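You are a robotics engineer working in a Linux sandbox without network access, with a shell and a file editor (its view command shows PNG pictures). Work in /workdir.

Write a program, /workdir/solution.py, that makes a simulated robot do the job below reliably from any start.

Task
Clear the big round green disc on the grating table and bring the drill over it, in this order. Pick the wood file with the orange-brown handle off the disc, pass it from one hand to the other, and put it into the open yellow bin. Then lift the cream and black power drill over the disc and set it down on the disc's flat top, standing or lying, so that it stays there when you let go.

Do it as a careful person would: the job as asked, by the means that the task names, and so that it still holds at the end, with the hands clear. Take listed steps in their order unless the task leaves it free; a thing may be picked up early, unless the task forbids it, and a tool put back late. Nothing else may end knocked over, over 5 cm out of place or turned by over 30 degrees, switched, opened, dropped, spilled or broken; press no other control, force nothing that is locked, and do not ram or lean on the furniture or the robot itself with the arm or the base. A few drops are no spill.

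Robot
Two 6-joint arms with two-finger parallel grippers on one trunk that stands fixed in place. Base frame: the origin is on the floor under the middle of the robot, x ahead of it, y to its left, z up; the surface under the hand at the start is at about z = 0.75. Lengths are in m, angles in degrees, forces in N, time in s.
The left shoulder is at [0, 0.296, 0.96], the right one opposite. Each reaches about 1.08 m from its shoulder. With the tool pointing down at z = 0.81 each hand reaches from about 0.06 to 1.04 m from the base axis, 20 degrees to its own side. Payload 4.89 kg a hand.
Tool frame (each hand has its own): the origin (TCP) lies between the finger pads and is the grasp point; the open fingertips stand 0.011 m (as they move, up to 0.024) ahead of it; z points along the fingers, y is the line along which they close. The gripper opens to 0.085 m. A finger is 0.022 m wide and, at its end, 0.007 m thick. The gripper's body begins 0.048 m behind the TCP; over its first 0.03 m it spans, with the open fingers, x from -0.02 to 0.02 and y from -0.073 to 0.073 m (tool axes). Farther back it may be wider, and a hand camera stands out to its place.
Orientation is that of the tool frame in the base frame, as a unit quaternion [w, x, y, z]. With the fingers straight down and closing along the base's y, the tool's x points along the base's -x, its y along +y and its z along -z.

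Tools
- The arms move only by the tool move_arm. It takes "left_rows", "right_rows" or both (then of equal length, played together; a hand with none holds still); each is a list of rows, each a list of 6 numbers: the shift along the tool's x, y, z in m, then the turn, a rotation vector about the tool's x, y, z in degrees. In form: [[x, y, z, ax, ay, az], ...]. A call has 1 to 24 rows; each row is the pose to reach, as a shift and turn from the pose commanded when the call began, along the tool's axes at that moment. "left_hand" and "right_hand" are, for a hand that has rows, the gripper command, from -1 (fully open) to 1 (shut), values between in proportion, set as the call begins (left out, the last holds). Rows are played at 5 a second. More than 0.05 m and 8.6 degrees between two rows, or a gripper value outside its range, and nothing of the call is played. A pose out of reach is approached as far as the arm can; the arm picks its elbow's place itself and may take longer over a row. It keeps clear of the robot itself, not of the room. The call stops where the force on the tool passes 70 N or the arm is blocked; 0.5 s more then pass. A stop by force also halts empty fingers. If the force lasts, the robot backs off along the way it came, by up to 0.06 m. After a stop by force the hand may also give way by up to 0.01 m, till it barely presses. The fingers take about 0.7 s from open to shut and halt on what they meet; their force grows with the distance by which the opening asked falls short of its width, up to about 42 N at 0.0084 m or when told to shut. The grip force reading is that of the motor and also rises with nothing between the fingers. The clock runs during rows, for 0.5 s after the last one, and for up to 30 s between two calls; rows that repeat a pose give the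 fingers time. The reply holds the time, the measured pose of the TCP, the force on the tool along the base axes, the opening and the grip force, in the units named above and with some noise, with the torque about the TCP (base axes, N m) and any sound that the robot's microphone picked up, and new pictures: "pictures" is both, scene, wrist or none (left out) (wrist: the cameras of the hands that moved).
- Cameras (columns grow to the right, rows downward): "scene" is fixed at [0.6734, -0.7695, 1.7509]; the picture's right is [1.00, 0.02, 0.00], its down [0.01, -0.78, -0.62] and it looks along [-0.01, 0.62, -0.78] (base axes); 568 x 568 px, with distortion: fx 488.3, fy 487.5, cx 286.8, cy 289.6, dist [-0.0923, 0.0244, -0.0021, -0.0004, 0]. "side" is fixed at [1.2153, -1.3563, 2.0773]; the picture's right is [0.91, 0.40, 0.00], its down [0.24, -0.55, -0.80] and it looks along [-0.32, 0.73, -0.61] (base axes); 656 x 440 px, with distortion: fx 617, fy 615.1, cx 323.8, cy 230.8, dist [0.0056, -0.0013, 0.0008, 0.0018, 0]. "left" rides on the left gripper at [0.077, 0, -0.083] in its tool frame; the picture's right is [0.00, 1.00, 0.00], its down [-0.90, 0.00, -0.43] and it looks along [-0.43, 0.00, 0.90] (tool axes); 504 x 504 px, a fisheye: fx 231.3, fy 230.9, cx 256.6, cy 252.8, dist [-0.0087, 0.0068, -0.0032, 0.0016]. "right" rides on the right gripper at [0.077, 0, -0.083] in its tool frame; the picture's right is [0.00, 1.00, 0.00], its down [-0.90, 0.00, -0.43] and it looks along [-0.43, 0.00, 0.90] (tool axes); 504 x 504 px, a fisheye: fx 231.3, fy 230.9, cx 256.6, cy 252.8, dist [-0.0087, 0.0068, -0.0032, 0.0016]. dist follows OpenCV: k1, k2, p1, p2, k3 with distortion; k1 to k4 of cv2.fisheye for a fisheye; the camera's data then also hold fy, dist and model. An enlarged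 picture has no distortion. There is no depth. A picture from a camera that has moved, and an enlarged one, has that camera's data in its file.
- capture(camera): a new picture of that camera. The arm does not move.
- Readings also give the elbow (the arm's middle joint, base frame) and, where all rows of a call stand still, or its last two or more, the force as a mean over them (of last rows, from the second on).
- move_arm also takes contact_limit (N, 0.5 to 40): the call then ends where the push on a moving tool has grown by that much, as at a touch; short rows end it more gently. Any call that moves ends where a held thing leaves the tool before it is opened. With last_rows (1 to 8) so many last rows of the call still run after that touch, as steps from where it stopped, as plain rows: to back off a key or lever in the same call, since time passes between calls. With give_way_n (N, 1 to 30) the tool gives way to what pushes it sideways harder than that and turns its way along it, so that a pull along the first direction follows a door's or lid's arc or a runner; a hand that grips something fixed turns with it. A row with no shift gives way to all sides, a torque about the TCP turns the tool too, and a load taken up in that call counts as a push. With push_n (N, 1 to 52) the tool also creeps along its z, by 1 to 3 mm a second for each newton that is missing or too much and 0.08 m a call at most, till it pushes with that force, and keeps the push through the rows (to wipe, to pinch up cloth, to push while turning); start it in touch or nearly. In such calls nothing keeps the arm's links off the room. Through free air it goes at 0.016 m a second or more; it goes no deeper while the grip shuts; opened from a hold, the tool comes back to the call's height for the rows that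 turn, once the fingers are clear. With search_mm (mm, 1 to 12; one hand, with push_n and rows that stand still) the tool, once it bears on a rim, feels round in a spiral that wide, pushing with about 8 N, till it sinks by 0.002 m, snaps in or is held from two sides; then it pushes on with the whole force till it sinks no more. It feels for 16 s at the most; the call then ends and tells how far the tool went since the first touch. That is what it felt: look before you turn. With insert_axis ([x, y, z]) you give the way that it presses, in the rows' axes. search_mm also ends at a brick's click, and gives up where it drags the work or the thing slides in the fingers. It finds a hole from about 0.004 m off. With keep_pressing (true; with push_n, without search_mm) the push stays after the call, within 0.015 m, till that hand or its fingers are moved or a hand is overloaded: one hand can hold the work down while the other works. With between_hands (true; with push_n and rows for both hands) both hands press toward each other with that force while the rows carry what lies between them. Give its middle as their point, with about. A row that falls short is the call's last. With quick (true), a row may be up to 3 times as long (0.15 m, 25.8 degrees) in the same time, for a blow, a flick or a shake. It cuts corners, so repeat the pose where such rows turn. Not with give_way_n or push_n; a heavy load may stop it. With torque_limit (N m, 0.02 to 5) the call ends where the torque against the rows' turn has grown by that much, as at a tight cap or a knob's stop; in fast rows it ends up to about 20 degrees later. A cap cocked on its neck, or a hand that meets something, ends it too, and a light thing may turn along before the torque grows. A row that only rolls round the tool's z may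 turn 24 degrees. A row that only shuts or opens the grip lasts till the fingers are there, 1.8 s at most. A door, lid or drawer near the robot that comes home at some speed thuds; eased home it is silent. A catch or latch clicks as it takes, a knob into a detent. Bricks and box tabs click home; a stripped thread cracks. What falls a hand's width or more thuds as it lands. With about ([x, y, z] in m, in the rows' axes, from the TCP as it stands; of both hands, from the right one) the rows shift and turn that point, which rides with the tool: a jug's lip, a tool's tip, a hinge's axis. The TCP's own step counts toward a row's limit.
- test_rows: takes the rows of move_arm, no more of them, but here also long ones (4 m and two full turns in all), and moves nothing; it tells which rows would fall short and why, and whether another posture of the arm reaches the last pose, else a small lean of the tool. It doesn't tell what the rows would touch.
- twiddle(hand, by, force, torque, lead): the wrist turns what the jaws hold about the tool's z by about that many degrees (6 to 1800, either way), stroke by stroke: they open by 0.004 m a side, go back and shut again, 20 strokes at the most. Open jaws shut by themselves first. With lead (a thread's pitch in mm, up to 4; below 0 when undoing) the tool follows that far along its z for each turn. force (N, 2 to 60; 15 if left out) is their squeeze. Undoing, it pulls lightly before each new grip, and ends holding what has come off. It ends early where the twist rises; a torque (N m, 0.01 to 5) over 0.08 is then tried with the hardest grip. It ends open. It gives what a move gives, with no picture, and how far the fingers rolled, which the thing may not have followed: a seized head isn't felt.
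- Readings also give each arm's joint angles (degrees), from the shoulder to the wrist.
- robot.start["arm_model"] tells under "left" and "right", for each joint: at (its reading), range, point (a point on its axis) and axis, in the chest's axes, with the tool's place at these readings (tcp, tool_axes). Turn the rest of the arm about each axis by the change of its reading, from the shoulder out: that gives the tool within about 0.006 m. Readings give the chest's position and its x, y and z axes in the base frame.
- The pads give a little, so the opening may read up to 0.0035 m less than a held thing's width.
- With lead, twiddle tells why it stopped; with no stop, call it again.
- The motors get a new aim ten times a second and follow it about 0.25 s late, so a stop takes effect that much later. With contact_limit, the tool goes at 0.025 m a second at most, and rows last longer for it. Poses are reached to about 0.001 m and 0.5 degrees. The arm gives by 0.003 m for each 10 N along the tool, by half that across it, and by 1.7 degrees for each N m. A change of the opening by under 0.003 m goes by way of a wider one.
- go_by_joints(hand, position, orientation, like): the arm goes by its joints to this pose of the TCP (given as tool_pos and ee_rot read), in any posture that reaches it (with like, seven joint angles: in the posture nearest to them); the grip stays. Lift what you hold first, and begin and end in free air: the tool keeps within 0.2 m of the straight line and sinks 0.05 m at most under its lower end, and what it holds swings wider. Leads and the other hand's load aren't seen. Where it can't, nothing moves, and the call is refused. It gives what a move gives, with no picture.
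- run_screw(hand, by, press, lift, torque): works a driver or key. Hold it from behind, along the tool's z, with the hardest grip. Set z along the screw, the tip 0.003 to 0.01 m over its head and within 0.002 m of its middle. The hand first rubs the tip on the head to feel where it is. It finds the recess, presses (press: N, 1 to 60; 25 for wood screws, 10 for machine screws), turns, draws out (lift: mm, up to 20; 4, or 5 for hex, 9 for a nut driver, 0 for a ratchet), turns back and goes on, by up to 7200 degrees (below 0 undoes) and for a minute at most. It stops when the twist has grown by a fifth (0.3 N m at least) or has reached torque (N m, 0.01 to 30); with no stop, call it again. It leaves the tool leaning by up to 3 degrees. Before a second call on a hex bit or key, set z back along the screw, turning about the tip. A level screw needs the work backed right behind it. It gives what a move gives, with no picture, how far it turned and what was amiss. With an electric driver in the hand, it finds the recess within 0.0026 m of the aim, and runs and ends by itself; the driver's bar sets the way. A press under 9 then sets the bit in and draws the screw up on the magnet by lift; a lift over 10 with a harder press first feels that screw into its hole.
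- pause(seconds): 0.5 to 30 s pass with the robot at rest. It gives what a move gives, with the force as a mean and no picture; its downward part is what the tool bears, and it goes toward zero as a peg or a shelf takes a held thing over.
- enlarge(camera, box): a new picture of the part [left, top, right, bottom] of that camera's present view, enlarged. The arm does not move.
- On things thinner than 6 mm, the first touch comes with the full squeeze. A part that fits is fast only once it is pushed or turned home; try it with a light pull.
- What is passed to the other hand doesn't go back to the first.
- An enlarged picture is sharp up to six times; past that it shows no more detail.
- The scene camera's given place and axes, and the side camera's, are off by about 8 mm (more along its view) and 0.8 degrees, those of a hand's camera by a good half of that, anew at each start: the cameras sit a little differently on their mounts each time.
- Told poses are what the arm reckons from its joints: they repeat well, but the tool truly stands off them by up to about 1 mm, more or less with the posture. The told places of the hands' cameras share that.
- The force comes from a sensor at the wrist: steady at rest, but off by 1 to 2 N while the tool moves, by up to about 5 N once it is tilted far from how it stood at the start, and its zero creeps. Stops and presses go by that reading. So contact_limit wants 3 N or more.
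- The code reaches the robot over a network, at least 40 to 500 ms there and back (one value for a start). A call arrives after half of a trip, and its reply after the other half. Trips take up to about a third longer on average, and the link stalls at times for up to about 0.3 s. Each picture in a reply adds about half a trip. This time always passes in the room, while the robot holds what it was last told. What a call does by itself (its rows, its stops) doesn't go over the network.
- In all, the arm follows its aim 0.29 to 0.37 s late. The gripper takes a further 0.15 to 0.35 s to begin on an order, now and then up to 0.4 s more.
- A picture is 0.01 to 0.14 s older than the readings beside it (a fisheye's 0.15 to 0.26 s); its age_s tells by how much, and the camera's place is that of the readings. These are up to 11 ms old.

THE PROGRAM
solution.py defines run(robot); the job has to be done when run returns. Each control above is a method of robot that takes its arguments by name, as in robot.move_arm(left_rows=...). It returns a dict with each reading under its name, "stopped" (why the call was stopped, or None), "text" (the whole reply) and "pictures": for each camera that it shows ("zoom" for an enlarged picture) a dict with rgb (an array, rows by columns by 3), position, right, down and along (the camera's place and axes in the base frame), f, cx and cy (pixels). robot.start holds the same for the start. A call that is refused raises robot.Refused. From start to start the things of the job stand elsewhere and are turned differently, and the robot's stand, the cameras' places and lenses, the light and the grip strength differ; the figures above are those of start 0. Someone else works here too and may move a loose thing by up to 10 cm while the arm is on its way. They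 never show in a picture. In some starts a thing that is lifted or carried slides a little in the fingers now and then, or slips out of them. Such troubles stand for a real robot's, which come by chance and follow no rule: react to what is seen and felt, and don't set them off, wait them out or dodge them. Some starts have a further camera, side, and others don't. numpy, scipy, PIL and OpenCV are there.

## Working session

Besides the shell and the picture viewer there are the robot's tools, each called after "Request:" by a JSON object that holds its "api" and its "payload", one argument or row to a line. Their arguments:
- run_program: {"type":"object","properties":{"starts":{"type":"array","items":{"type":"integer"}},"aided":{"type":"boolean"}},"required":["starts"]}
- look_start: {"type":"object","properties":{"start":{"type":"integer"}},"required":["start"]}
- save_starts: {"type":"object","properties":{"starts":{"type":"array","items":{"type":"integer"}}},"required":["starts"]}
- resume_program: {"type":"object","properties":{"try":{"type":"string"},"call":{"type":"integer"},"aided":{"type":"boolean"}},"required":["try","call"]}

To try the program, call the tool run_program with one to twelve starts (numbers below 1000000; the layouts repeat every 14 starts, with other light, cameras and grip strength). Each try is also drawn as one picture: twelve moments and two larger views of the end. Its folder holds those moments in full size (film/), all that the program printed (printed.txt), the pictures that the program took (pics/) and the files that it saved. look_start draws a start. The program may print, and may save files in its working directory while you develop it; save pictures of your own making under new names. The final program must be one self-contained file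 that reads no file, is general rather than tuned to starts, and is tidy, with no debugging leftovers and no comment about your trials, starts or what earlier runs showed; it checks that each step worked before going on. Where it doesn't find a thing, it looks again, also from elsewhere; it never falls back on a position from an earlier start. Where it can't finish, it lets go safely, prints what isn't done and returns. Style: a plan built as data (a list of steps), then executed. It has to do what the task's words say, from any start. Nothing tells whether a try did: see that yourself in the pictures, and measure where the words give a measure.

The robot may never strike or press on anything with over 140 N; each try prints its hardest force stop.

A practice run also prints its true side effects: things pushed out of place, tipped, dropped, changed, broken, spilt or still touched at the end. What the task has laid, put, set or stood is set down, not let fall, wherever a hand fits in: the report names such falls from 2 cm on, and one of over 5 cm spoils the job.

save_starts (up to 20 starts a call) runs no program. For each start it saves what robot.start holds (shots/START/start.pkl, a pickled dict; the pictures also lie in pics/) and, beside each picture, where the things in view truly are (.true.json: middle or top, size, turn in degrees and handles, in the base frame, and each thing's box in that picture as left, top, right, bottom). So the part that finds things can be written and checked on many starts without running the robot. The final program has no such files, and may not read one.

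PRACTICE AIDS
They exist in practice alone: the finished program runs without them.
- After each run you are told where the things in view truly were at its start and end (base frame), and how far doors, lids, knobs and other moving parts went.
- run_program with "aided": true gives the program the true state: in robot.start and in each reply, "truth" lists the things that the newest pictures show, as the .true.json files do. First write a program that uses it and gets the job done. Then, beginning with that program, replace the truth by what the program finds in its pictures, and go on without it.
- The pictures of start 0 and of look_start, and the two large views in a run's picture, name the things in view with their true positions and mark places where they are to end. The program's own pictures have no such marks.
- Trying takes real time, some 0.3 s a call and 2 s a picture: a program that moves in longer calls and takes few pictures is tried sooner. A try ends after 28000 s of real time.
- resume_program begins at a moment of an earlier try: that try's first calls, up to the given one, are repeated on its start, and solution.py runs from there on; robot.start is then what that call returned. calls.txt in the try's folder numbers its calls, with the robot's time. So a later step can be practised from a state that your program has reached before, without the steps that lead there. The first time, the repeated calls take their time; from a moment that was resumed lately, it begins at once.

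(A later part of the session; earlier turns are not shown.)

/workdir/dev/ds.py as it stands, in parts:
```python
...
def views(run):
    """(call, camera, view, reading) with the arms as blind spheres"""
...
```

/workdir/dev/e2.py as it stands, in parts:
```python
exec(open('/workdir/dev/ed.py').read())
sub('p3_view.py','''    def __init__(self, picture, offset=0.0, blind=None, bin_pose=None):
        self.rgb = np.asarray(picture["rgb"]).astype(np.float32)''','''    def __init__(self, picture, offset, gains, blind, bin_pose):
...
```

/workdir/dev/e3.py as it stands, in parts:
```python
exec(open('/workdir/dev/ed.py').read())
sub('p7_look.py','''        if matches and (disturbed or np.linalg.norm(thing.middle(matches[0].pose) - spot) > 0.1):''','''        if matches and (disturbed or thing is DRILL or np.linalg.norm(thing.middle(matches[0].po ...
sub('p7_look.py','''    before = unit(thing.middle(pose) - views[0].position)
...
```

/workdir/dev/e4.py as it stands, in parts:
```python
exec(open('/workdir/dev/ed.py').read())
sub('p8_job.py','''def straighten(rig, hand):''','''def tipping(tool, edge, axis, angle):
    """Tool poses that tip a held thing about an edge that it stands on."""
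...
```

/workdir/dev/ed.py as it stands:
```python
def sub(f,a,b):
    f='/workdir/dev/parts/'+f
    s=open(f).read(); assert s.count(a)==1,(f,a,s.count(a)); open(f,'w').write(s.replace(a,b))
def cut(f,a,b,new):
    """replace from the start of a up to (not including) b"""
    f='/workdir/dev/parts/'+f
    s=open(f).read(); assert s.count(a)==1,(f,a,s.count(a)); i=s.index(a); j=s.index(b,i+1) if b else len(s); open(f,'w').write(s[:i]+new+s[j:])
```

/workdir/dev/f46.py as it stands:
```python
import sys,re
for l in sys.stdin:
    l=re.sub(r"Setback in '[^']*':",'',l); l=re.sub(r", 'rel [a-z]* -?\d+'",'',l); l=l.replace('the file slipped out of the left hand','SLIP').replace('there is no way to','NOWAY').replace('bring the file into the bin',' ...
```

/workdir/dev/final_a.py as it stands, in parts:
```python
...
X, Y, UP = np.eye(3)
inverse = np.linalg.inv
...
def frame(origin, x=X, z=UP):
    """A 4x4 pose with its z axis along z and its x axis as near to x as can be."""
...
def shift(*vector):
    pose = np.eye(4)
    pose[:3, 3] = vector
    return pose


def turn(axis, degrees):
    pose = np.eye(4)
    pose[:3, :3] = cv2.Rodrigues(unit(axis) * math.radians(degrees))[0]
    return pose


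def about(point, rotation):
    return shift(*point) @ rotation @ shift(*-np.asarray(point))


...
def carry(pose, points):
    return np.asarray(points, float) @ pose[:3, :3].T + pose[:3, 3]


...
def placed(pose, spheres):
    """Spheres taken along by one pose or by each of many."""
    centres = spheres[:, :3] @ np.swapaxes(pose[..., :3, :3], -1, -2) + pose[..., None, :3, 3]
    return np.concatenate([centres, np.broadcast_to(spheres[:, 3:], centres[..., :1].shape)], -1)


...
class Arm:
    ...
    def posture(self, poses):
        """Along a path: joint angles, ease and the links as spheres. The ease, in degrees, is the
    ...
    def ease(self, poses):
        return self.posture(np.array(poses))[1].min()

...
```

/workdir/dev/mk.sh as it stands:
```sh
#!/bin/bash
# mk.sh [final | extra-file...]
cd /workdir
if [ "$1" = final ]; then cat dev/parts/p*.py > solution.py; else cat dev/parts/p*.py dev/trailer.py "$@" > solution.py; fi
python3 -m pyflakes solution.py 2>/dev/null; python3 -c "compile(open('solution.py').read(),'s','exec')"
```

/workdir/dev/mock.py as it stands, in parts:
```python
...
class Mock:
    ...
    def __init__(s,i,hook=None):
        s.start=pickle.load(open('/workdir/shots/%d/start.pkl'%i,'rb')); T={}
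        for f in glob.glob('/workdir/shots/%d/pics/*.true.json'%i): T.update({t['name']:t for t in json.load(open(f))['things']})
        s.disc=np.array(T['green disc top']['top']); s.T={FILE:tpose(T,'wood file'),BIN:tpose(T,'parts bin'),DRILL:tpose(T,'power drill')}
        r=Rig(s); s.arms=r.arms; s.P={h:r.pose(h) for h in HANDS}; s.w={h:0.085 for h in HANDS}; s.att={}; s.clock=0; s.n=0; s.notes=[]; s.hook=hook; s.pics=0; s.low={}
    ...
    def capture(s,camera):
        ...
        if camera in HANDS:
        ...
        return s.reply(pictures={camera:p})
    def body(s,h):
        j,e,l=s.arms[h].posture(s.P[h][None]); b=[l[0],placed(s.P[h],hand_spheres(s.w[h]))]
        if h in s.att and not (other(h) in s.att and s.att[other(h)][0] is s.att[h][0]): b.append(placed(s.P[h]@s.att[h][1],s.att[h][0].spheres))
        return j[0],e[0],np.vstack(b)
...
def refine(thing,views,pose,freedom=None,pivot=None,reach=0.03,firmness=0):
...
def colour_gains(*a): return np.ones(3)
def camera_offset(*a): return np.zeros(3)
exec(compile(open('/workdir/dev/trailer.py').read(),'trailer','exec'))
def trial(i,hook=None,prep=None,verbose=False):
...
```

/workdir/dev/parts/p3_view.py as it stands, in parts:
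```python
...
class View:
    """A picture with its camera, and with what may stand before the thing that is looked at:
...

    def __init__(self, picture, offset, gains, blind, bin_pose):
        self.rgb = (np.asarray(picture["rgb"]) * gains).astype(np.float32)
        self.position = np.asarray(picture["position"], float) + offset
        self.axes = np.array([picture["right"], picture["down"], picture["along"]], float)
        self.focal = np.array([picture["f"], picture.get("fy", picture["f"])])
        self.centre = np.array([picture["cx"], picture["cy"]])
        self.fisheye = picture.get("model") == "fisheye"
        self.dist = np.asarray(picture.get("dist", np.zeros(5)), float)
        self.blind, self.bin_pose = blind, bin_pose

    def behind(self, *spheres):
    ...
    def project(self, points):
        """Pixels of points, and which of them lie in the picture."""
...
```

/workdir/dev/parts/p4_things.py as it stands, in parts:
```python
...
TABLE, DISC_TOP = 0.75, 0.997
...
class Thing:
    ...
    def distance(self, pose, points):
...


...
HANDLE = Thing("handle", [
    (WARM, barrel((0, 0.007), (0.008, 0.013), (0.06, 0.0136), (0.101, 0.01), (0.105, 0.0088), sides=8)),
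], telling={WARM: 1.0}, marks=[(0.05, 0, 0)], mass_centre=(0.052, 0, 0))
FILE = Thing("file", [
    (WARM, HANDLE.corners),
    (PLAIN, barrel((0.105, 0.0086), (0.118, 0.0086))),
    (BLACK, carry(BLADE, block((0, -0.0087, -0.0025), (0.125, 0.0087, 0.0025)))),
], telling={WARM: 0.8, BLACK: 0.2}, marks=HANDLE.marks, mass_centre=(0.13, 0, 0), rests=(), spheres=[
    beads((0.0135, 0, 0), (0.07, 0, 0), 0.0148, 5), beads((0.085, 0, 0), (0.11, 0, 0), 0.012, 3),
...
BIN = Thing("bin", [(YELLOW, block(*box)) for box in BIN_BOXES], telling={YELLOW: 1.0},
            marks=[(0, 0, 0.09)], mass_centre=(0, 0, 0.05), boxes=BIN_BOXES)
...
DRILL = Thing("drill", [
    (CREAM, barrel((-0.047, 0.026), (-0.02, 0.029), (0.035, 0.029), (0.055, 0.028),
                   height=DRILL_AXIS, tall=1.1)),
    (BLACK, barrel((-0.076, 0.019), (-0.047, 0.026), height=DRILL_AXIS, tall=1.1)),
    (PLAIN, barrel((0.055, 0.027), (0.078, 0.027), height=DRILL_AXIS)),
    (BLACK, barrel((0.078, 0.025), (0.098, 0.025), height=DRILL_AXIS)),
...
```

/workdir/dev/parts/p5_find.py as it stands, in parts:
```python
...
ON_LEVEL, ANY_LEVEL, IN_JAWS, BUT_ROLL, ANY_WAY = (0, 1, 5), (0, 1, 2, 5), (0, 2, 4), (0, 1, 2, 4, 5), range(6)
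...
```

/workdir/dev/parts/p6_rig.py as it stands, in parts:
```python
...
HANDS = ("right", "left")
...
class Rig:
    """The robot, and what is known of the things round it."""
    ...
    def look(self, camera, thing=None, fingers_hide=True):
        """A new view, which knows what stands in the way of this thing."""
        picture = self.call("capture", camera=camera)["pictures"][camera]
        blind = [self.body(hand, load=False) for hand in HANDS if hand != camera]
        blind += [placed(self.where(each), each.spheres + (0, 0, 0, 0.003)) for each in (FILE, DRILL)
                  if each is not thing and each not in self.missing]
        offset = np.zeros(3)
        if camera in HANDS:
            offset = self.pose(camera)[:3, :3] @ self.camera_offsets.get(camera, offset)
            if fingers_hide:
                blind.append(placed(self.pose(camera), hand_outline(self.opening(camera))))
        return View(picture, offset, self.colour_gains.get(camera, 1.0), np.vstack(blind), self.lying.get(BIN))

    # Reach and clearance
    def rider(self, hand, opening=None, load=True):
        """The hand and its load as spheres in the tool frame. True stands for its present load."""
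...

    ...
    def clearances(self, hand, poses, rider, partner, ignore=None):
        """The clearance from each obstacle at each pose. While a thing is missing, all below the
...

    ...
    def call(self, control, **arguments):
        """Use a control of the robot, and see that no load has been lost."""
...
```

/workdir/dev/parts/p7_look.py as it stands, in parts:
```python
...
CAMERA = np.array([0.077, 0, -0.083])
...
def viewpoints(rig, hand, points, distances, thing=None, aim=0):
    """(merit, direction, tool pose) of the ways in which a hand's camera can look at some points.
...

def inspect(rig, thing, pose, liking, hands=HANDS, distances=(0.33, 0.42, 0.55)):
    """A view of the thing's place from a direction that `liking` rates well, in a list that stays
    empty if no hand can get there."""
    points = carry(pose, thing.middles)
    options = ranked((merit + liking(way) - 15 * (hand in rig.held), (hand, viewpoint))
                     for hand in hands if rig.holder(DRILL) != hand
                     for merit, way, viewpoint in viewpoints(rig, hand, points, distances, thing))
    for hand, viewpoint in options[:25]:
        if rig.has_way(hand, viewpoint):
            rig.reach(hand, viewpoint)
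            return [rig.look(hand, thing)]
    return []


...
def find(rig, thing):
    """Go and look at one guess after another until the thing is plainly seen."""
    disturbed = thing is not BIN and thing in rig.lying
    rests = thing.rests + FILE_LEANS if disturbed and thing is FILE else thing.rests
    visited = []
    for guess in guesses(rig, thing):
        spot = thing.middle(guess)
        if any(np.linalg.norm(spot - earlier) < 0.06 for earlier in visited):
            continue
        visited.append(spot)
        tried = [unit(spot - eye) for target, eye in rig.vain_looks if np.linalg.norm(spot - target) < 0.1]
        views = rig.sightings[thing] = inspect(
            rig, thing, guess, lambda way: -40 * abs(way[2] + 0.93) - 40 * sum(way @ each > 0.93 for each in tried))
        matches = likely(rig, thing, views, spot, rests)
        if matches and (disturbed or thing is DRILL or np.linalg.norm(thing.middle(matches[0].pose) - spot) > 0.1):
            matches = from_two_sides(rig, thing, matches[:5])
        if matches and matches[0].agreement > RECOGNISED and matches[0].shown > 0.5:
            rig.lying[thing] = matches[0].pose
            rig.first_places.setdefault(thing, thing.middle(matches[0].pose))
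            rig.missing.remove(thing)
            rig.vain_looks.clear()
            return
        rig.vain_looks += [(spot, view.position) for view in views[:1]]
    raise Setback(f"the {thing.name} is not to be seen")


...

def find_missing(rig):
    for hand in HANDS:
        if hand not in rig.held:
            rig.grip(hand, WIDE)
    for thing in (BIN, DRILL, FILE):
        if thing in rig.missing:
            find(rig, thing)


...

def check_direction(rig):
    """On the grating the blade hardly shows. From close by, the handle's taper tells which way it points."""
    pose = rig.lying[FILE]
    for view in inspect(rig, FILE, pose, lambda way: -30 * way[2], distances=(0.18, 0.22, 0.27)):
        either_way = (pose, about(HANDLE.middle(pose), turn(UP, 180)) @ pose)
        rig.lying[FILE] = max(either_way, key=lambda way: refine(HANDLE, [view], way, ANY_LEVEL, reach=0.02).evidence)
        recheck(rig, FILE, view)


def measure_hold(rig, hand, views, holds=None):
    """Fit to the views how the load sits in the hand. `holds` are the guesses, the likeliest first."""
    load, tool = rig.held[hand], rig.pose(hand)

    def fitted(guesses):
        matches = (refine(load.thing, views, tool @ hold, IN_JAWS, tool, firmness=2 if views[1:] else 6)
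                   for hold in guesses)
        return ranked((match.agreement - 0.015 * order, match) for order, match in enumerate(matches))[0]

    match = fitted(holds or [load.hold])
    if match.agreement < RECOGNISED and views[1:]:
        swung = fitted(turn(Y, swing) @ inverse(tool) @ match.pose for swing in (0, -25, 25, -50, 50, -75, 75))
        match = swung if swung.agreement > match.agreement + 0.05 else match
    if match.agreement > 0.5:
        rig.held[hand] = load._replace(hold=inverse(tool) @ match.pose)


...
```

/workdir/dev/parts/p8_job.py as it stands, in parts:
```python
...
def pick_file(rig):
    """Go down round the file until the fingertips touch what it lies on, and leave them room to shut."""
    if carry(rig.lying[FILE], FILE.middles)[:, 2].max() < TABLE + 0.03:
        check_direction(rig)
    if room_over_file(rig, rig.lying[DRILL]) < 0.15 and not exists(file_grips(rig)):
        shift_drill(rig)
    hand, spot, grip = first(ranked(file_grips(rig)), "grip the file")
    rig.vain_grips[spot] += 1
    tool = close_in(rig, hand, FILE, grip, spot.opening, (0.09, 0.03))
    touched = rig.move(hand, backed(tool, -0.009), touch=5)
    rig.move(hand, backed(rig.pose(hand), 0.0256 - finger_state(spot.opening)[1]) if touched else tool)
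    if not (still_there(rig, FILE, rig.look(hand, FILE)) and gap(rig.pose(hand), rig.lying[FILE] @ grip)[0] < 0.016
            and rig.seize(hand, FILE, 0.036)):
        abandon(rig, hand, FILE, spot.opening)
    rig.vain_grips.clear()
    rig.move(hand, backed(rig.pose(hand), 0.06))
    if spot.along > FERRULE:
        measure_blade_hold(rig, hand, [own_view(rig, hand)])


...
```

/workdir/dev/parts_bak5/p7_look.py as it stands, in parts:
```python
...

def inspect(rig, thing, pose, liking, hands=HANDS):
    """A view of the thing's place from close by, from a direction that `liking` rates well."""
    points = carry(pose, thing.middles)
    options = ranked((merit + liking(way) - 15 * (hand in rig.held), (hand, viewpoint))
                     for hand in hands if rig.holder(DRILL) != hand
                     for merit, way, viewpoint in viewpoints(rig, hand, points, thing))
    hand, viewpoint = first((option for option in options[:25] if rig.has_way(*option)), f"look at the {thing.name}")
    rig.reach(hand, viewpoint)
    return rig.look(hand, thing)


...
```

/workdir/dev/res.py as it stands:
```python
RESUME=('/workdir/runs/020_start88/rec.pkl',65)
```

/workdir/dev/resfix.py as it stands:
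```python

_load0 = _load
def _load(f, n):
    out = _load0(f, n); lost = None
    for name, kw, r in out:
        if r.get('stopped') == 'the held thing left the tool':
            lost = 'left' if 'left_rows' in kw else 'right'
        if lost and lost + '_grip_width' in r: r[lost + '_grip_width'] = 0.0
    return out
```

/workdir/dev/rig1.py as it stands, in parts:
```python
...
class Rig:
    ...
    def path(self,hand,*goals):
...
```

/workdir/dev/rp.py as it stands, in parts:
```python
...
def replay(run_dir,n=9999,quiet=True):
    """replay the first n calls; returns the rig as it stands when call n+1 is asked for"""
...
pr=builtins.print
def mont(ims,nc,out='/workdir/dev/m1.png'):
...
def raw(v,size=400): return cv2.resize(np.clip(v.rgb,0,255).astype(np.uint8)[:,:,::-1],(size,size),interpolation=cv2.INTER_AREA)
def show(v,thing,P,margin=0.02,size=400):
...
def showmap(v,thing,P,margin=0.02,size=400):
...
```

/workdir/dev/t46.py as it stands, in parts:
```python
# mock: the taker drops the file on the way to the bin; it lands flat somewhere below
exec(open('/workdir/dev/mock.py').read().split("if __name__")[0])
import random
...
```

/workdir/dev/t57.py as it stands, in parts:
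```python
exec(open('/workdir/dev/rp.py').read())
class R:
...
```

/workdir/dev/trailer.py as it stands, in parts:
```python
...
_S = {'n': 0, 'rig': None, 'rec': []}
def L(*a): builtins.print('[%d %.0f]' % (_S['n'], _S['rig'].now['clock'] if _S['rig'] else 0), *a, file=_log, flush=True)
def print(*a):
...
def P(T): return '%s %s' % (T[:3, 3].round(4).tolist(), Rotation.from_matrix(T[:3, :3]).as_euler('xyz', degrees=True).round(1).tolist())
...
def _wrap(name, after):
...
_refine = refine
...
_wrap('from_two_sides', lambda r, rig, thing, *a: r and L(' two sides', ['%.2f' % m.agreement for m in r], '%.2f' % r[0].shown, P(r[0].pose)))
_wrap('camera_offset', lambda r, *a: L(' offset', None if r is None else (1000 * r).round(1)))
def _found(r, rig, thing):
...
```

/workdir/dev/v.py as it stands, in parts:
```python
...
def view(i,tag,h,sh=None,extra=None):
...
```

Request:
{"api": "resume_program", "payload": {
  "try": "020_start88",
  "call": 66,
  "aided": true
}}

```text
start 88: the program ran to its end; ended at 239 s after 27 calls; force stops 0; side effects: none; picture: runs/023_start88/film.png
truly, at the start (base frame, m): wood file middle [0.638, -0.351, 1.012], turned 172.0 degrees; parts bin middle [0.564, 0.249, 0.812], turned -175.0 degrees; power drill middle [0.888, 0.058, 0.888], turned 180.0 degrees; green disc top top [0.714, -0.406, 0.997], turned 0.0 degrees
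truly, at the end (base frame, m): wood file middle [0.607, -0.07, 0.765], turned -179.0 degrees; parts bin middle [0.564, 0.249, 0.812], turned -175.0 degrees; power drill middle [0.857, 0.082, 0.888], turned 165.0 degrees; green disc top top [0.714, -0.406, 0.997], turned 0.0 degrees
truly, parts that move: drill chuck turns from 0 (shut) to 360 (open) degrees: 0 at the start, 0 to 0 on the way, 0 at the end; drill torque collar turns from 0 (shut) to 240 (open) degrees: 240 at the start, 240 to 240 on the way, 240 at the end; drill speed switch slides from 0 (shut) to 12 (open) mm: 0 at the start, 0 to 0 on the way, 0 at the end; drill trigger slides from 0 (shut) to 9 (open) mm: -0 at the start, -0 to -0 on the way, -0 at the end; drill direction switch slides from -5 (shut) to 5 (open) mm: 5 at the start, 5 to 5 on the way, 5 at the end; battery release button turns from 0 (shut) to 12 (open) degrees: -0 at the start, -0 to -0 on the way, -0 at the end
[65] Setback in 'put the file into the bin': the file slipped out of the left hand
[89] Setback in 'pick up the file': there is no way to grip the file
[89] Setback in 'pick up the file': there is no way to grip the file
[89] Setback in 'pick up the file': there is no way to grip the file
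[89] Setback in 'pick up the file': there is no way to grip the file
[89] Setback in 'pick up the file': there is no way to grip the file
[89] Setback in 'pick up the file': there is no way to grip the file
[89] Setback in 'pick up the file': there is no way to grip the file
[89] Setback in 'pick up the file': there is no way to grip the file
[92] Not done: pick up the file; pass the file; put the file into the bin; set the drill on the disc; take the hands away
```

```bash
cd /workdir; sed -n '/\[65 /,$p' runs/023_start88/log.txt | head -14 | cut -c1-200; cat > dev/t60.py <<'E'
exec(open('/workdir/dev/rp.py').read())
exec(open('/workdir/dev/resfix.py').read())
rig=replay('023_start88',70); pose=rig.lying[FILE]; pr(P(pose),rig.missing)
rig.missing.clear()
for d in (0.18,0.22,0.27,0.33):
    pr(d,[(h,len(list(viewpoints(rig,h,carry(pose,FILE.middles),[d],FILE)))) for h in HANDS],[(h,len(list(viewpoints(rig,h,carry(pose,HANDLE.middles),[d],FILE)))) for h in HANDS])
E
python3 dev/t60.py 2>&1 | tail -5
```

```text
[65 137] ## Setback in 'put the file into the bin': the file slipped out of the left hand
[65 137] STEP find the bin, the file and the drill
[68 162]  likely file 1 [('0.81/1.00', [0.755, -0.062, 0.763], 0), ('0.80/1.00', [0.598, -0.064, 0.763], -179), ('0.77/1.00', [0.683, -0.02, 0.866], 43)]
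[70 166]  two sides ['0.85', '0.85', '0.85', '0.85', '0.85', '0.87', '0.87', '0.86', '0.85', '0.83'] 1.00 [0.6256, -0.0645, 0.764] [0.0, 0.4, 2.1]
[70 166]  found file [0.748, -0.06, 0.763] truth [0.607, -0.07, 0.765] -179.0 64 [0.744, 0.785]
[70 166]   ok cpu 3.1
[70 166] STEP pick up the file
[74 183]  recheck drill agr 0.90 shown 1.00 moved 6.2 [0.8874, 0.0584, 0.75] [0.0, 0.0, 179.4]
[76 187]  recheck drill agr 0.88 shown 0.96 moved 3.7 [0.8872, 0.058, 0.75] [0.0, 0.0, -179.8]
[78 190]  recheck drill agr 0.89 shown 0.88 moved 3.5 [0.8883, 0.0584, 0.75] [0.0, 0.0, 179.5]
[82 201]   >> ['stopped in row 4 (right hand): the force on the tool changed by as much as was asked; the '] [([-0.2, 0.7, -12.7], 0.0588)]
[85 208]  hold right drill agr 0.84 [-0.0476, 0.0, 0.2096] [180.0, 23.8, -180.0] w 0.0588
[89 217]  recheck drill agr 0.88 shown 1.00 moved 5.5 [0.8564, 0.0827, 0.75] [-0.0, 0.0, 165.2]
[89 217] ## Setback in 'pick up the file': there is no way to grip the file
  File "<string>", line 12, in _lk
  File "/workdir/dev/parts/p6_rig.py", line 87, in look
    picture = self.call("capture", camera=camera)["pictures"][camera]
              ~~~~~~~~~~~~~~~~~~~~~~~~~~~~~~~~~~~~~~~~~~~~~~~^^^^^^^^
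KeyError: 'left'
```

```bash
cd /workdir; cat > dev/resfix.py <<'E'

_load0 = _load
def _load(f, n):
    out = _load0(f, n); lost = None
    for name, kw, r in out:
        if r.get('stopped') == 'the held thing left the tool':
            lost = 'left' if 'left_rows' in kw else 'right'
        if lost and lost + '_grip_width' in r: r[lost + '_grip_width'] = 0.0
        if name == 'pause': lost = None
    return out
E
cat >> dev/t60.py <<'E'
hs=list(viewpoints(rig,'left',carry(pose,FILE.middles),[0.27],FILE))
pts=carry(pose,FILE.middles); target=pts.mean(0); hand='left'
for tilt,heading in ((0,0),(20,90),(40,90),(40,120),(40,150),(60,120)):
    way = carry(turn(UP, heading) @ turn(Y, tilt), -UP); eye=target-way*0.22
    p=frame(eye, x=rig.arms[hand].base - target, z=way) @ shift(*-CAMERA)
    pr(tilt,heading,way,rig.arms[hand].ease([p]),rig.clearances(hand,p[None],rig.rider(hand),None).min(1))
E
python3 dev/t60.py 2>&1 | tail -12
```

```text
[0.6256, -0.0645, 0.764] [0.0, 0.4, 2.1] set()
0.18 [('right', 0), ('left', 0)] [('right', 0), ('left', 0)]
0.22 [('right', 0), ('left', 0)] [('right', 0), ('left', 0)]
0.27 [('right', 0), ('left', 0)] [('right', 1), ('left', 1)]
0.33 [('right', 2), ('left', 1)] [('right', 4), ('left', 3)]
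0 0 [ 0.  0. -1.] -5.265637484558326 [ 0.137  0.112  0.065  0.128 -0.068]
20 90 [-0.    -0.342 -0.94 ] 45.01272425410896 [ 0.127  0.151 -0.011  0.125 -0.012]
40 90 [-0.    -0.643 -0.766] 25.59829291795817 [ 0.093  0.091 -0.052  0.122  0.051]
40 120 [ 0.321 -0.557 -0.766] 37.138644517965176 [ 0.124  0.068 -0.018  0.136  0.029]
40 150 [ 0.557 -0.321 -0.766] 59.0947931577553 [ 0.147  0.107  0.024  0.121 -0.028]
60 120 [ 0.433 -0.75  -0.5  ] 19.40502504353099 [ 0.068  0.008 -0.005  0.137  0.093]
```

```bash
cd /workdir; cat > /tmp/e6.py <<'E'
import sys; sys.path.insert(0,'/workdir/dev')
from ed import *
cut('p7_look.py','def check_direction(','def measure_hold','')
sub('p8_job.py','''    if carry(rig.lying[FILE], FILE.middles)[:, 2].max() < TABLE + 0.03:
        check_direction(rig)
''','')
sub('p7_look.py','def inspect(rig, thing, pose, liking, hands=HANDS, distances=(0.33, 0.42, 0.55)):','def inspect(rig, thing, pose, liking, hands=HANDS):')
sub('p7_look.py','viewpoints(rig, hand, points, distances, thing))','viewpoints(rig, hand, points, (0.33, 0.42, 0.55), thing))')
sub('p7_look.py','''            rig.lying[thing] = matches[0].pose
            rig.first_places''','''            rig.lying[thing] = matches[0].pose
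            if thing is FILE and carry(rig.lying[FILE], FILE.middles)[:, 2].max() < TABLE + 0.03:
                check_direction(rig, views)
            rig.first_places''')
sub('p7_look.py','''def find_missing(''','''def check_direction(rig, views):
    """On the grating the blade hardly shows, but the enlarged handle's taper tells which way it points."""
    pose = rig.lying[FILE]
    turned = about(HANDLE.middle(pose), turn(UP, 180)) @ pose
    close = rig.enlarge(views[-1], HANDLE.middle(pose))
    as_found, as_turned = (refine(HANDLE, [close], each, ANY_LEVEL, reach=0.02) for each in (pose, turned))
    if as_turned.shown > 0.7 and as_turned.evidence > 1.01 * as_found.evidence:
        rig.lying[FILE] = refine(FILE, views, turned).pose


def find_missing(''')
sub('p3_view.py','''    def __init__(self, picture, offset, gains, blind, bin_pose):
''','''    def __init__(self, camera, picture, offset, gains, blind, bin_pose):
        self.camera, self.offset, self.gains, self.blind, self.bin_pose = camera, offset, gains, blind, bin_pose
''')
sub('p3_view.py','''        self.blind, self.bin_pose = blind, bin_pose
''','')
sub('p6_rig.py','''        return View(picture, offset, self.colour_gains.get(camera, 1.0), np.vstack(blind), self.lying.get(BIN))
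''','''        return View(camera, picture, offset, self.colour_gains.get(camera, 1.0), np.vstack(blind), self.lying.get(BIN))

    def enlarge(self, view, point, half_width=60):
        """The part of a camera's present view round a point, in more detail."""
        middle = np.clip(view.project(point)[0], half_width, np.array(view.rgb.shape[1::-1]) - half_width)
        box = [round(value) for value in (*middle - half_width, *middle + half_width)]
        picture = self.call("enlarge", camera=view.camera, box=box)["pictures"]["zoom"]
        return View(view.camera, picture, view.offset, view.gains, view.blind, view.bin_pose)
''')
s=open('/workdir/dev/trailer.py').read()
s=s.replace("_wrap('camera_offset'","_wrap('check_direction', lambda r, rig, views: L(' direction', [('%.3f' % m.agreement, round(m.evidence), '%.2f' % m.shown) for m, p in _S['rec'][-3:]], P(rig.lying[FILE])))\n_wrap('camera_offset'")
open('/workdir/dev/trailer.py','w').write(s)
s=open('/workdir/dev/mock.py').read()
s=s.replace("    def body(s,h):","    def enlarge(s,camera,box): r=s.capture(camera); r['pictures']={'zoom':r['pictures'][camera]}; return r\n    def body(s,h):")
open('/workdir/dev/mock.py','w').write(s)
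E
python3 /tmp/e6.py; dev/mk.sh dev/res.py dev/resfix.py; python3 dev/t46.py 26 38 | python3 dev/f46.py
```

```text
seed 26 12 t254 cpu27  ease18 disc-4 arm14 file5 bin2 drill7 ['[0.58, -0.07] gaps [8, 86, 139]', 'shallow20'] [  SLIP,   NOWAY bin]
seed 38 10 t278 cpu30  ease10 disc-5 arm14 file5 bin2 drill12 ['[0.55, -0.08] gaps [7, 119, 156]', 'shallow18'] [  SLIP,   NOWAY bin]
```

Request:
{"api": "resume_program", "payload": {
  "try": "020_start88",
  "call": 66,
  "aided": true
}}

```text
start 88: the program ran to its end; ended at 358 s after 71 calls; force stops 0; side effects: none; picture: runs/024_start88/film.png
truly, at the start (base frame, m): wood file middle [0.638, -0.351, 1.012], turned 172.0 degrees; parts bin middle [0.564, 0.249, 0.812], turned -175.0 degrees; power drill middle [0.888, 0.058, 0.888], turned 180.0 degrees; green disc top top [0.714, -0.406, 0.997], turned 0.0 degrees
truly, at the end (base frame, m): wood file middle [0.596, 0.259, 0.792], turned -91.0 degrees; parts bin middle [0.564, 0.249, 0.812], turned -176.0 degrees; power drill middle [0.722, -0.426, 1.136], turned 135.0 degrees; green disc top top [0.714, -0.406, 0.997], turned 0.0 degrees; drill chuck middle [0.634, -0.338, 1.195], turned to -0.0 degrees (shut 0.0, open 360.0); drill torque collar middle [0.66, -0.365, 1.195], turned to 240.0 degrees (shut 0.0, open 240.0); drill speed switch middle [0.71, -0.415, 1.229], slid to 0.0 (shut 0.0, open 0.012); drill direction switch middle [0.711, -0.423, 1.163], slid to 0.005 (shut -0.005, open 0.005); drill trigger middle [0.7, -0.404, 1.145], slid to -0.0 (shut 0.0, open 0.009); battery release button middle [0.667, -0.371, 1.034], turned to -0.0 degrees (shut 0.0, open 12.0); drill battery middle [0.709, -0.414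, 1.023], turned 135.0 degrees
truly, parts that move: drill chuck turns from 0 (shut) to 360 (open) degrees: 0 at the start, 0 to 0 on the way, -0 at the end; drill torque collar turns from 0 (shut) to 240 (open) degrees: 240 at the start, 240 to 240 on the way, 240 at the end; drill speed switch slides from 0 (shut) to 12 (open) mm: 0 at the start, 0 to 0 on the way, 0 at the end; drill trigger slides from 0 (shut) to 9 (open) mm: -0 at the start, -0 to -0 on the way, -0 at the end; drill direction switch slides from -5 (shut) to 5 (open) mm: 5 at the start, 5 to 5 on the way, 5 at the end; battery release button turns from 0 (shut) to 12 (open) degrees: -0 at the start, -0 to -0 on the way, -0 at the end
[65] Setback in 'put the file into the bin': the file slipped out of the left hand
[86] Setback in 'put the file into the bin': the file slipped out of the left hand
[108] Setback in 'put the file into the bin': the file slipped out of the left hand
[136] Done: the file is in the bin and the drill is on the disc.
```

```bash
cd /workdir; sed -n '/\[65 /,$p' runs/024_start88/log.txt | grep -v -E "likely| ok |drill" | cut -c1-190 | head -44; python3 - <<'E'
import cv2,numpy as np,glob
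fs=sorted(glob.glob('/workdir/runs/024_start88/pics/*.png'))[3:]
print([f.split('/')[-1][:-4] for f in fs][:26])
ims=[]
for f in fs[:18]:
    im=cv2.resize(cv2.imread(f),(250,250),interpolation=cv2.INTER_AREA); cv2.putText(im,f.split('/')[-1][:-4],(3,14),0,0.5,(255,255,255),1); ims.append(im)
cv2.imwrite('/workdir/dev/m1.png',np.vstack([np.hstack(ims[i:i+6]) for i in range(0,len(ims),6)]))
E
```

```text
[65 137] ## Setback in 'put the file into the bin': the file slipped out of the left hand
[70 171]  two sides ['0.86', '0.86', '0.86', '0.85', '0.85', '0.86', '0.85', '0.84', '0.83', '0.70'] 1.00 [0.6254, -0.0645, 0.764] [0.0, 0.4, 2.0]
[71 171]  direction [('0.915', 3733, '1.00'), ('0.930', 3791, '1.00'), ('0.845', 1116, '1.00')] [0.7305, -0.0625, 0.764] [0.0, 0.4, -179.5]
[71 171]  found file [0.608, -0.064, 0.763] truth [0.607, -0.07, 0.765] -179.0 64 [0.744, 0.785]
[71 171] STEP pick up the file
[74 183]  recheck file agr 0.70 shown 1.00 moved 4.1 [0.7314, -0.0665, 0.764] [0.0, 0.4, -179.6]
[77 190]  recheck file agr 0.66 shown 1.00 moved 1.6 [0.731, -0.0673, 0.764] [0.0, 0.4, -179.5]
[78 190]   >> ['stopped in row 4 (left hand): the force on the tool changed by as much as was asked; the c'] [([1.7, 0.4, 1.2], 0.0364)]
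[80 193]  recheck file agr 0.66 shown 1.00 moved 0.8 [0.7314, -0.068, 0.764] [0.0, 0.4, -179.6]
[83 198]  hold left file agr 0.73 [0.1532, -0.0076, 0.1226] [87.4, 32.5, 175.1] w 0.0048
[83 198] STEP put the file into the bin
[85 216]   >> ['stopped in row 15 (left hand): the held thing left the tool; the commanded pose is now the'] [([0.6, 0.1, 0.5], 0.0)]
[86 222] ## Setback in 'put the file into the bin': the file slipped out of the left hand
[91 234]  two sides ['0.80', '0.80', '0.77', '0.64', '0.64', '0.64', '0.57', '0.57', '0.53'] 1.00 [0.604, 0.2094, 0.7613] [15.4, -21.1, 122.9]
[91 234]  found file [0.542, 0.305, 0.805] truth [0.541, 0.301, 0.797] 123.0 163 [0.75, 0.844]
[91 234] STEP take the file up again if it sticks out
[93 242]  recheck file agr 0.79 shown 1.00 moved 8.5 [0.6038, 0.2054, 0.7584] [15.4, -19.8, 123.0]
[96 248]  recheck file agr 0.83 shown 1.00 moved 3.7 [0.6035, 0.2051, 0.7548] [15.1, -20.5, 123.6]
[97 248]   >> ['stopped in row 5 (left hand): the force on the tool changed by as much as was asked; the c'] [([-0.2, -0.7, -0.5], 0.036)]
[99 253]  recheck file agr 0.83 shown 1.00 moved 5.8 [0.6031, 0.2046, 0.7544] [15.1, -21.9, 123.7]
[102 258]  hold left file agr 0.91 [0.136, 0.0, 0.0124] [-180.0, 1.4, -180.0] w 0.0184
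[102 258] STEP put the file into the bin
[106 275]  recheck bin agr 0.97 shown 0.35 moved 5.8 [0.5597, 0.2523, 0.75] [0.0, 0.0, -174.6]
[106 275]  detector 0.97 moved 1.8
[108 280] ## Setback in 'put the file into the bin': the file slipped out of the left hand
[113 292]  two sides ['0.89', '0.89', '0.89', '0.89', '0.63', '0.63', '0.63', '0.63', '0.63', '0.47'] 1.00 [0.5975, 0.375, 0.8329] [1.0, 19.6, -90.4]
[113 292]  found file [0.597, 0.26, 0.792] truth [0.596, 0.259, 0.792] -91.0 158 [0.732, 0.851]
[125 325]   >> ['stopped in row 6 (right hand): the force on the tool changed by as much as was asked; the '] [([-1.4, -1.0, -14.2], 0.0584)]
[133 344] STEP take the hands away
['098_left', '101_left', '105_left', '108_left', '116_left', '118_left', '121_left', '124_left', '127_left', '131_left', '136_left', '142_left', '144_left', '147_right', '150_right', '152_right', '160_left', '161_right', '167_right']
```

View /workdir/dev/m1.png

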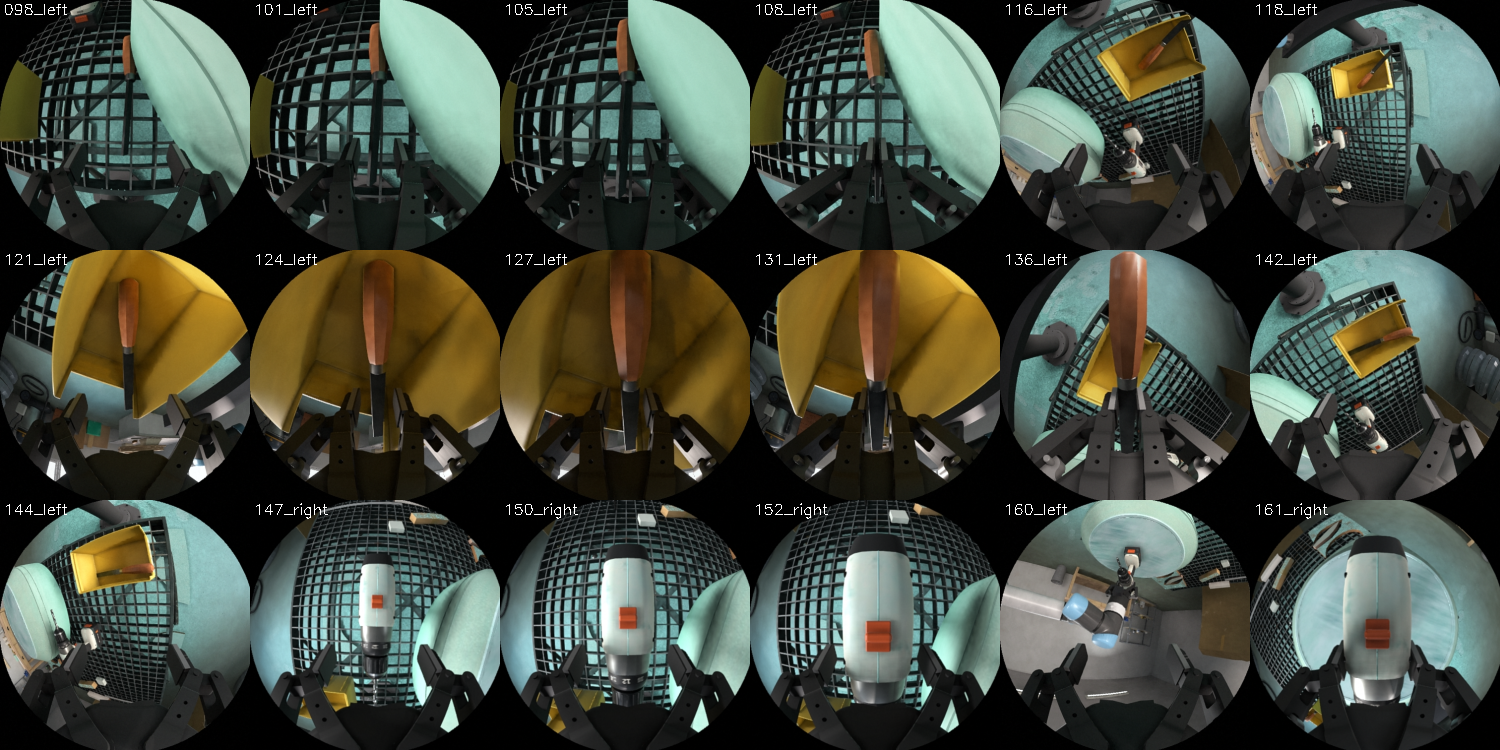

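```bash
cd /workdir; cat > dev/t61.py <<'E'
exec(open('/workdir/dev/rp.py').read())
exec(open('/workdir/dev/resfix.py').read())
Z=[]
_en=Rig.enlarge
def en(s,*a):
    v=_en(s,*a); Z.append((v,s.lying[FILE])); return v
Rig.enlarge=en
rig=replay(sys.argv[1],int(sys.argv[2])); v,pose=Z[-1]; pr(v.rgb.shape,v.focal)
turned = about(HANDLE.middle(pose), turn(UP, 180)) @ pose
ms=[_refine(HANDLE,[v],p,ANY_LEVEL,reach=0.02) for p in (pose,turned)]
pr([(m.agreement,m.evidence,P(m.pose)) for m in ms])
mont([raw(v,360)]+[show(v,HANDLE,m.pose,size=360) for m in ms]+[showmap(v,HANDLE,ms[1].pose,size=360)],4)
E
python3 dev/t61.py 024_start88 72 2>&1 | tail -2 | cut -c1-300
```

```text
(504, 504, 3) [617.2 617.2]
[(np.float64(0.9145123468845645), np.float64(3732.7100021819706), '[0.6273, -0.0656, 0.765] [0.0, 0.4, 2.7]'), (np.float64(0.9302947523512406), np.float64(3791.141480573666), '[0.7327, -0.061, 0.7654] [0.0, 0.4, -177.9]')]
```

View /workdir/dev/m1.png

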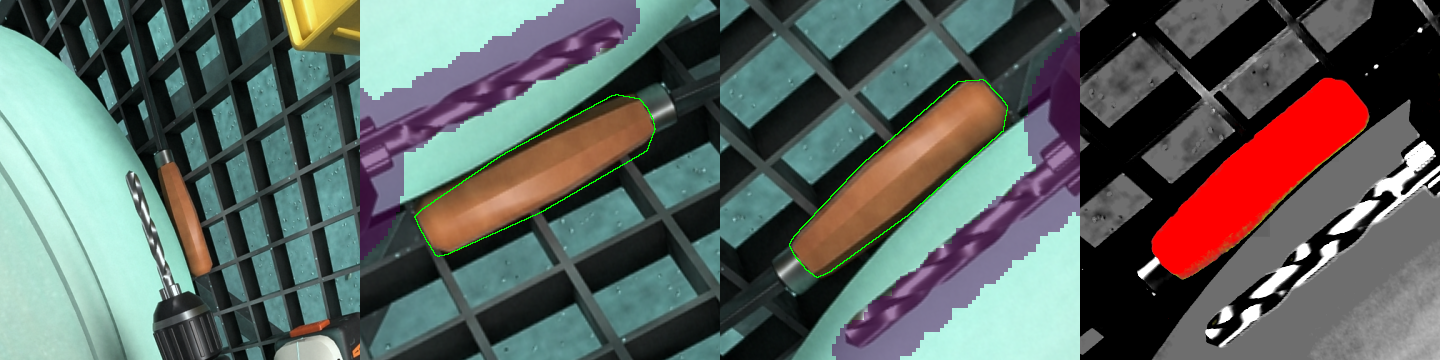

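```bash
cd /workdir; python3 - <<'E'
import sys; sys.path.insert(0,'/workdir/dev')
from ed import *
sub('p7_look.py','1.01 * as_found','1.005 * as_found')
sub('p6_rig.py','half_width=60','half_width=48')
E
echo "RESUME=('/workdir/runs/020_start96/rec.pkl',65)" > dev/res.py; dev/mk.sh dev/res.py dev/resfix.py; sed -n 64,67p runs/020_start96/calls.txt
```

```text
64 147.8 s move_arm
65 150.9 s move_arm
66 153.7 s pause
67 156.5 s move_arm
```

Request:
{"api": "resume_program", "payload": {
  "try": "020_start96",
  "call": 66,
  "aided": true
}}

```text
start 96: the program ran to its end; ended at 396 s after 76 calls; force stops 0; side effects: none; picture: runs/025_start96/film.png
truly, at the start (base frame, m): wood file middle [0.657, -0.297, 1.012], turned 97.0 degrees; parts bin middle [0.652, 0.221, 0.812], turned -43.0 degrees; power drill middle [0.888, 0.058, 0.888], turned 180.0 degrees; green disc top top [0.714, -0.406, 0.997], turned 0.0 degrees
truly, at the end (base frame, m): wood file middle [0.657, 0.224, 0.767], turned 20.0 degrees; parts bin middle [0.652, 0.221, 0.812], turned -43.0 degrees; power drill middle [0.726, -0.408, 1.136], turned 139.0 degrees; green disc top top [0.714, -0.406, 0.997], turned 0.0 degrees; drill chuck middle [0.631, -0.327, 1.195], turned to -67.6 degrees (shut 0.0, open 360.0); drill torque collar middle [0.66, -0.351, 1.195], turned to 208.2 degrees (shut 0.0, open 240.0); drill speed switch middle [0.714, -0.398, 1.229], slid to 0.0 (shut 0.0, open 0.012); drill trigger middle [0.702, -0.388, 1.145], slid to -0.0 (shut 0.0, open 0.009); drill direction switch middle [0.715, -0.406, 1.163], slid to 0.005 (shut -0.005, open 0.005); battery release button middle [0.667, -0.357, 1.034], turned to -0.0 degrees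 (shut 0.0, open 12.0); drill battery middle [0.712, -0.397, 1.023], turned 139.0 degrees
truly, parts that move: drill chuck turns from 0 (shut) to 360 (open) degrees: 0 at the start, -84.1 to 0 on the way, -67.6 at the end; drill torque collar turns from 0 (shut) to 240 (open) degrees: 240 at the start, 199.1 to 240 on the way, 208.2 at the end; drill speed switch slides from 0 (shut) to 12 (open) mm: 0 at the start, 0 to 0 on the way, 0 at the end; drill trigger slides from 0 (shut) to 9 (open) mm: -0 at the start, -0 to -0 on the way, -0 at the end; drill direction switch slides from -5 (shut) to 5 (open) mm: 5 at the start, 5 to 5 on the way, 5 at the end; battery release button turns from 0 (shut) to 12 (open) degrees: -0 at the start, -0 to -0 on the way, -0 at the end
[65] Setback in 'put the file into the bin': the file slipped out of the left hand
[141] Done: the file is in the bin and the drill is on the disc.
```

```bash
cd /workdir; sed -n '/\[65 /,$p' runs/025_start96/log.txt | grep -v -E "likely| ok " | cut -c1-170 | head -44; python3 - <<'E'
import pickle
f=open('/workdir/runs/025_start96/rec.pkl','rb'); n=0; last=None
while True:
    try: name,kw,r=pickle.load(f)
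    except EOFError: break
    t={t['name']:t for t in r.get('truth') or ()}
    s=[(k[6:],{a:b for a,b in t[k].items() if a in ('angle','turned_to','value','at','position')}) for k in ('drill chuck','drill torque collar') if k in t]
    if n==0 or (n==73): print(t.get('drill chuck'))
    if s and s!=last and n>60: print(n,name,s); last=s
    n+=1
E
```

```text
[65 154] ## Setback in 'put the file into the bin': the file slipped out of the left hand
[65 154] STEP find the bin, the file and the drill
[70 186]  two sides ['0.83', '0.83', '0.81', '0.87', '0.85', '0.81', '0.81', '0.77', '0.63', '0.00'] 0.85 [0.697, -0.0432, 0.764] [0.0, 0.4, 14.8]
[71 186]  direction [('0.867', 1144, '0.86'), ('0.946', 10760, '1.00'), ('0.910', 10411, '1.00')] [0.697, -0.0432, 0.764] [0.0, 0.4, 14.8]
[71 186]  found file [0.815, -0.012, 0.763] truth [0.814, -0.013, 0.76] 11.0 139 [0.728, 0.791]
[71 186] STEP pick up the file
[74 200]  recheck drill agr 0.85 shown 0.98 moved 7.1 [0.8879, 0.0584, 0.75] [0.0, 0.0, -179.2]
[76 205]  recheck drill agr 0.86 shown 0.93 moved 5.0 [0.8873, 0.0589, 0.75] [0.0, 0.0, -177.7]
[78 208]  recheck drill agr 0.85 shown 0.82 moved 5.3 [0.8885, 0.0572, 0.75] [0.0, 0.0, -176.8]
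[83 225]   >> ['stopped in row 4 (right hand): the force on the tool changed by as much as was asked; the '] [([1.1, 0.1, -13.5], 0.0588)]
[86 232]  hold right drill agr 0.82 [-0.0687, -0.0, 0.2012] [180.0, 31.4, 180.0] w 0.0588
[92 246]  recheck drill agr 0.80 shown 1.00 moved 13.9 [0.882, 0.2024, 0.75] [-0.0, 0.0, -162.9]
[96 265]  recheck file agr 0.82 shown 1.00 moved 13.0 [0.6928, -0.037, 0.764] [0.0, 0.4, 10.3]
[99 272]  recheck file agr 0.83 shown 1.00 moved 0.6 [0.6923, -0.0373, 0.764] [0.0, 0.4, 10.3]
[100 272]   >> ['stopped in row 6 (left hand): the force on the tool changed by as much as was asked; the c'] [([-0.2, 0.4, 0.0], 0.0364)]
[102 277]  recheck file agr 0.84 shown 0.99 moved 1.5 [0.691, -0.0379, 0.764] [0.0, 0.4, 10.5]
[105 283]  hold left file agr 0.85 [0.1378, -0.0076, 0.0096] [90.1, -1.9, 175.9] w 0.0048
[105 283] STEP put the file into the bin
[107 291]  recheck bin agr 0.96 shown 0.38 moved 2.8 [0.6532, 0.2195, 0.75] [0.0, 0.0, -43.0]
[107 291]  detector 0.98 moved 4.4
[109 294]  recheck bin agr 0.96 shown 0.46 moved 1.2 [0.653, 0.2193, 0.75] [0.0, 0.0, -43.5]
[116 317]  recheck bin agr 0.97 shown 0.91 moved 2.0 [0.6537, 0.2204, 0.75] [0.0, 0.0, -43.1]
[117 317]  recheck file agr 0.85 shown 1.00 moved 9.4 [0.5408, 0.1819, 0.7698] [-92.6, -0.0, 17.3]
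[117 317] STEP set the drill on the disc
[121 333]  recheck drill agr 0.81 shown 1.00 moved 2.6 [0.8807, 0.2016, 0.75] [-0.0, 0.0, -163.6]
[123 337]  recheck drill agr 0.80 shown 0.96 moved 6.6 [0.8807, 0.2022, 0.75] [-0.0, 0.0, -161.7]
[125 341]  recheck drill agr 0.81 shown 0.87 moved 6.2 [0.8827, 0.201, 0.75] [-0.0, 0.0, -163.7]
[130 359]   >> ['stopped in row 5 (right hand): the force on the tool changed by as much as was asked; the '] [([1.8, 0.8, -12.7], 0.0584)]
[133 368]  hold right drill agr 0.81 [-0.075, -0.0, 0.1947] [-180.0, 33.2, -180.0] w 0.0584
[138 380]  recheck drill agr 0.89 shown 1.00 moved 15.1 [0.7272, -0.4082, 0.997] [-0.0, -0.0, 139.6]
[138 380] STEP take the hands away
[141 396] ## Done: the file is in the bin and the drill is on the disc.
None
61 move_arm [('chuck', {}), ('torque collar', {})]
{'name': 'drill chuck', 'centre': [0.763, 0.058, 0.948], 'moves': 'turns', 'axis': [-1.0, 0.0, 0.0], 'pivot': [0.78, 0.058, 0.948], 'now': 0.0, 'shut_open': [0.0, 360.0]}
```

```bash
cd /workdir; cat > dev/t62.py <<'E'
exec(open('/workdir/dev/rp.py').read())
exec(open('/workdir/dev/resfix.py').read())
rec=_load0('/workdir/runs/025_start96/rec.pkl',999); last=None
for n,(name,kw,r) in enumerate(rec):
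    t={t['name']:t for t in r.get('truth') or ()}
    s=[(k[6:],t[k]['now']) for k in ('drill chuck','drill torque collar') if k in t]
    if len(s)==2 and n>60 and name=='capture' and (s!=last or n<95): pr(n,name,s,t.get('power drill',{}).get('centre'),t.get('power drill',{}).get('yaw')); last=s
_play=Rig.play; OUT=[]
def play(s,hand,path,*a,**k):
    if _S['n']>85 and DRILL in s.lying:
        sp=np.concatenate([s.arms[hand].posture(path)[2],placed(path,s.rider(hand))],1)
        d=DRILL.distance(s.lying[DRILL],sp[...,:3])-sp[...,3]; i,j=np.unravel_index(d.argmin(),d.shape)
        if d.min()<0.03: OUT.append('%d %s min %.3f at %d/%d sphere %d local %s'%(_S['n']+1,hand,d.min(),i,len(path),j,carry(inverse(s.lying[DRILL]),sp[i,j,:3]).round(3)))
    return _play(s,hand,path,*a,**k)
Rig.play=play
replay('025_start96',141); pr('\n'.join(OUT))
E
python3 dev/t62.py 2>&1 | tail -32 | cut -c1-160
```

```text
68 capture [('chuck', 0.0), ('torque collar', 240.0)] [0.888, 0.058, 0.888] 180.0
70 capture [('chuck', 0.0), ('torque collar', 240.0)] [0.888, 0.058, 0.888] 180.0
74 capture [('chuck', 0.0), ('torque collar', 240.0)] [0.888, 0.058, 0.888] 180.0
76 capture [('chuck', 0.0), ('torque collar', 240.0)] [0.888, 0.058, 0.888] 180.0
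78 capture [('chuck', 0.0), ('torque collar', 240.0)] [0.888, 0.058, 0.888] 180.0
85 capture [('chuck', -0.0), ('torque collar', 240.0)] [0.885, 0.202, 0.89] -165.0
86 capture [('chuck', -0.0), ('torque collar', 240.0)] [0.885, 0.202, 0.89] -165.0
92 capture [('chuck', -0.0), ('torque collar', 240.0)] [0.882, 0.201, 0.888] -165.0
102 capture [('chuck', -74.1), ('torque collar', 199.1)] [0.879, 0.211, 0.891] -166.0
105 capture [('chuck', -67.6), ('torque collar', 208.2)] [0.882, 0.2, 0.888] -166.0
91 right min 0.011 at 1/7 sphere 39 local [ 0.065 -0.046  0.204]
98 left min 0.026 at 4/5 sphere 16 local [0.113 0.022 0.294]
100 left min -0.012 at 2/3 sphere 16 local [0.114 0.022 0.255]
101 left min -0.001 at 0/2 sphere 16 local [0.114 0.025 0.265]
104 left min 0.000 at 0/5 sphere 16 local [0.114 0.025 0.267]
113 left min 0.023 at 4/5 sphere 35 local [ 0.184 -0.034  0.19 ]
114 left min 0.022 at 0/8 sphere 35 local [ 0.185 -0.033  0.19 ]
122 right min 0.018 at 4/5 sphere 62 local [0.062 0.046 0.222]
124 right min 0.011 at 1/3 sphere 62 local [0.053 0.045 0.207]
137 right min 0.012 at 0/6 sphere 39 local [ 0.044 -0.046  0.201]
```

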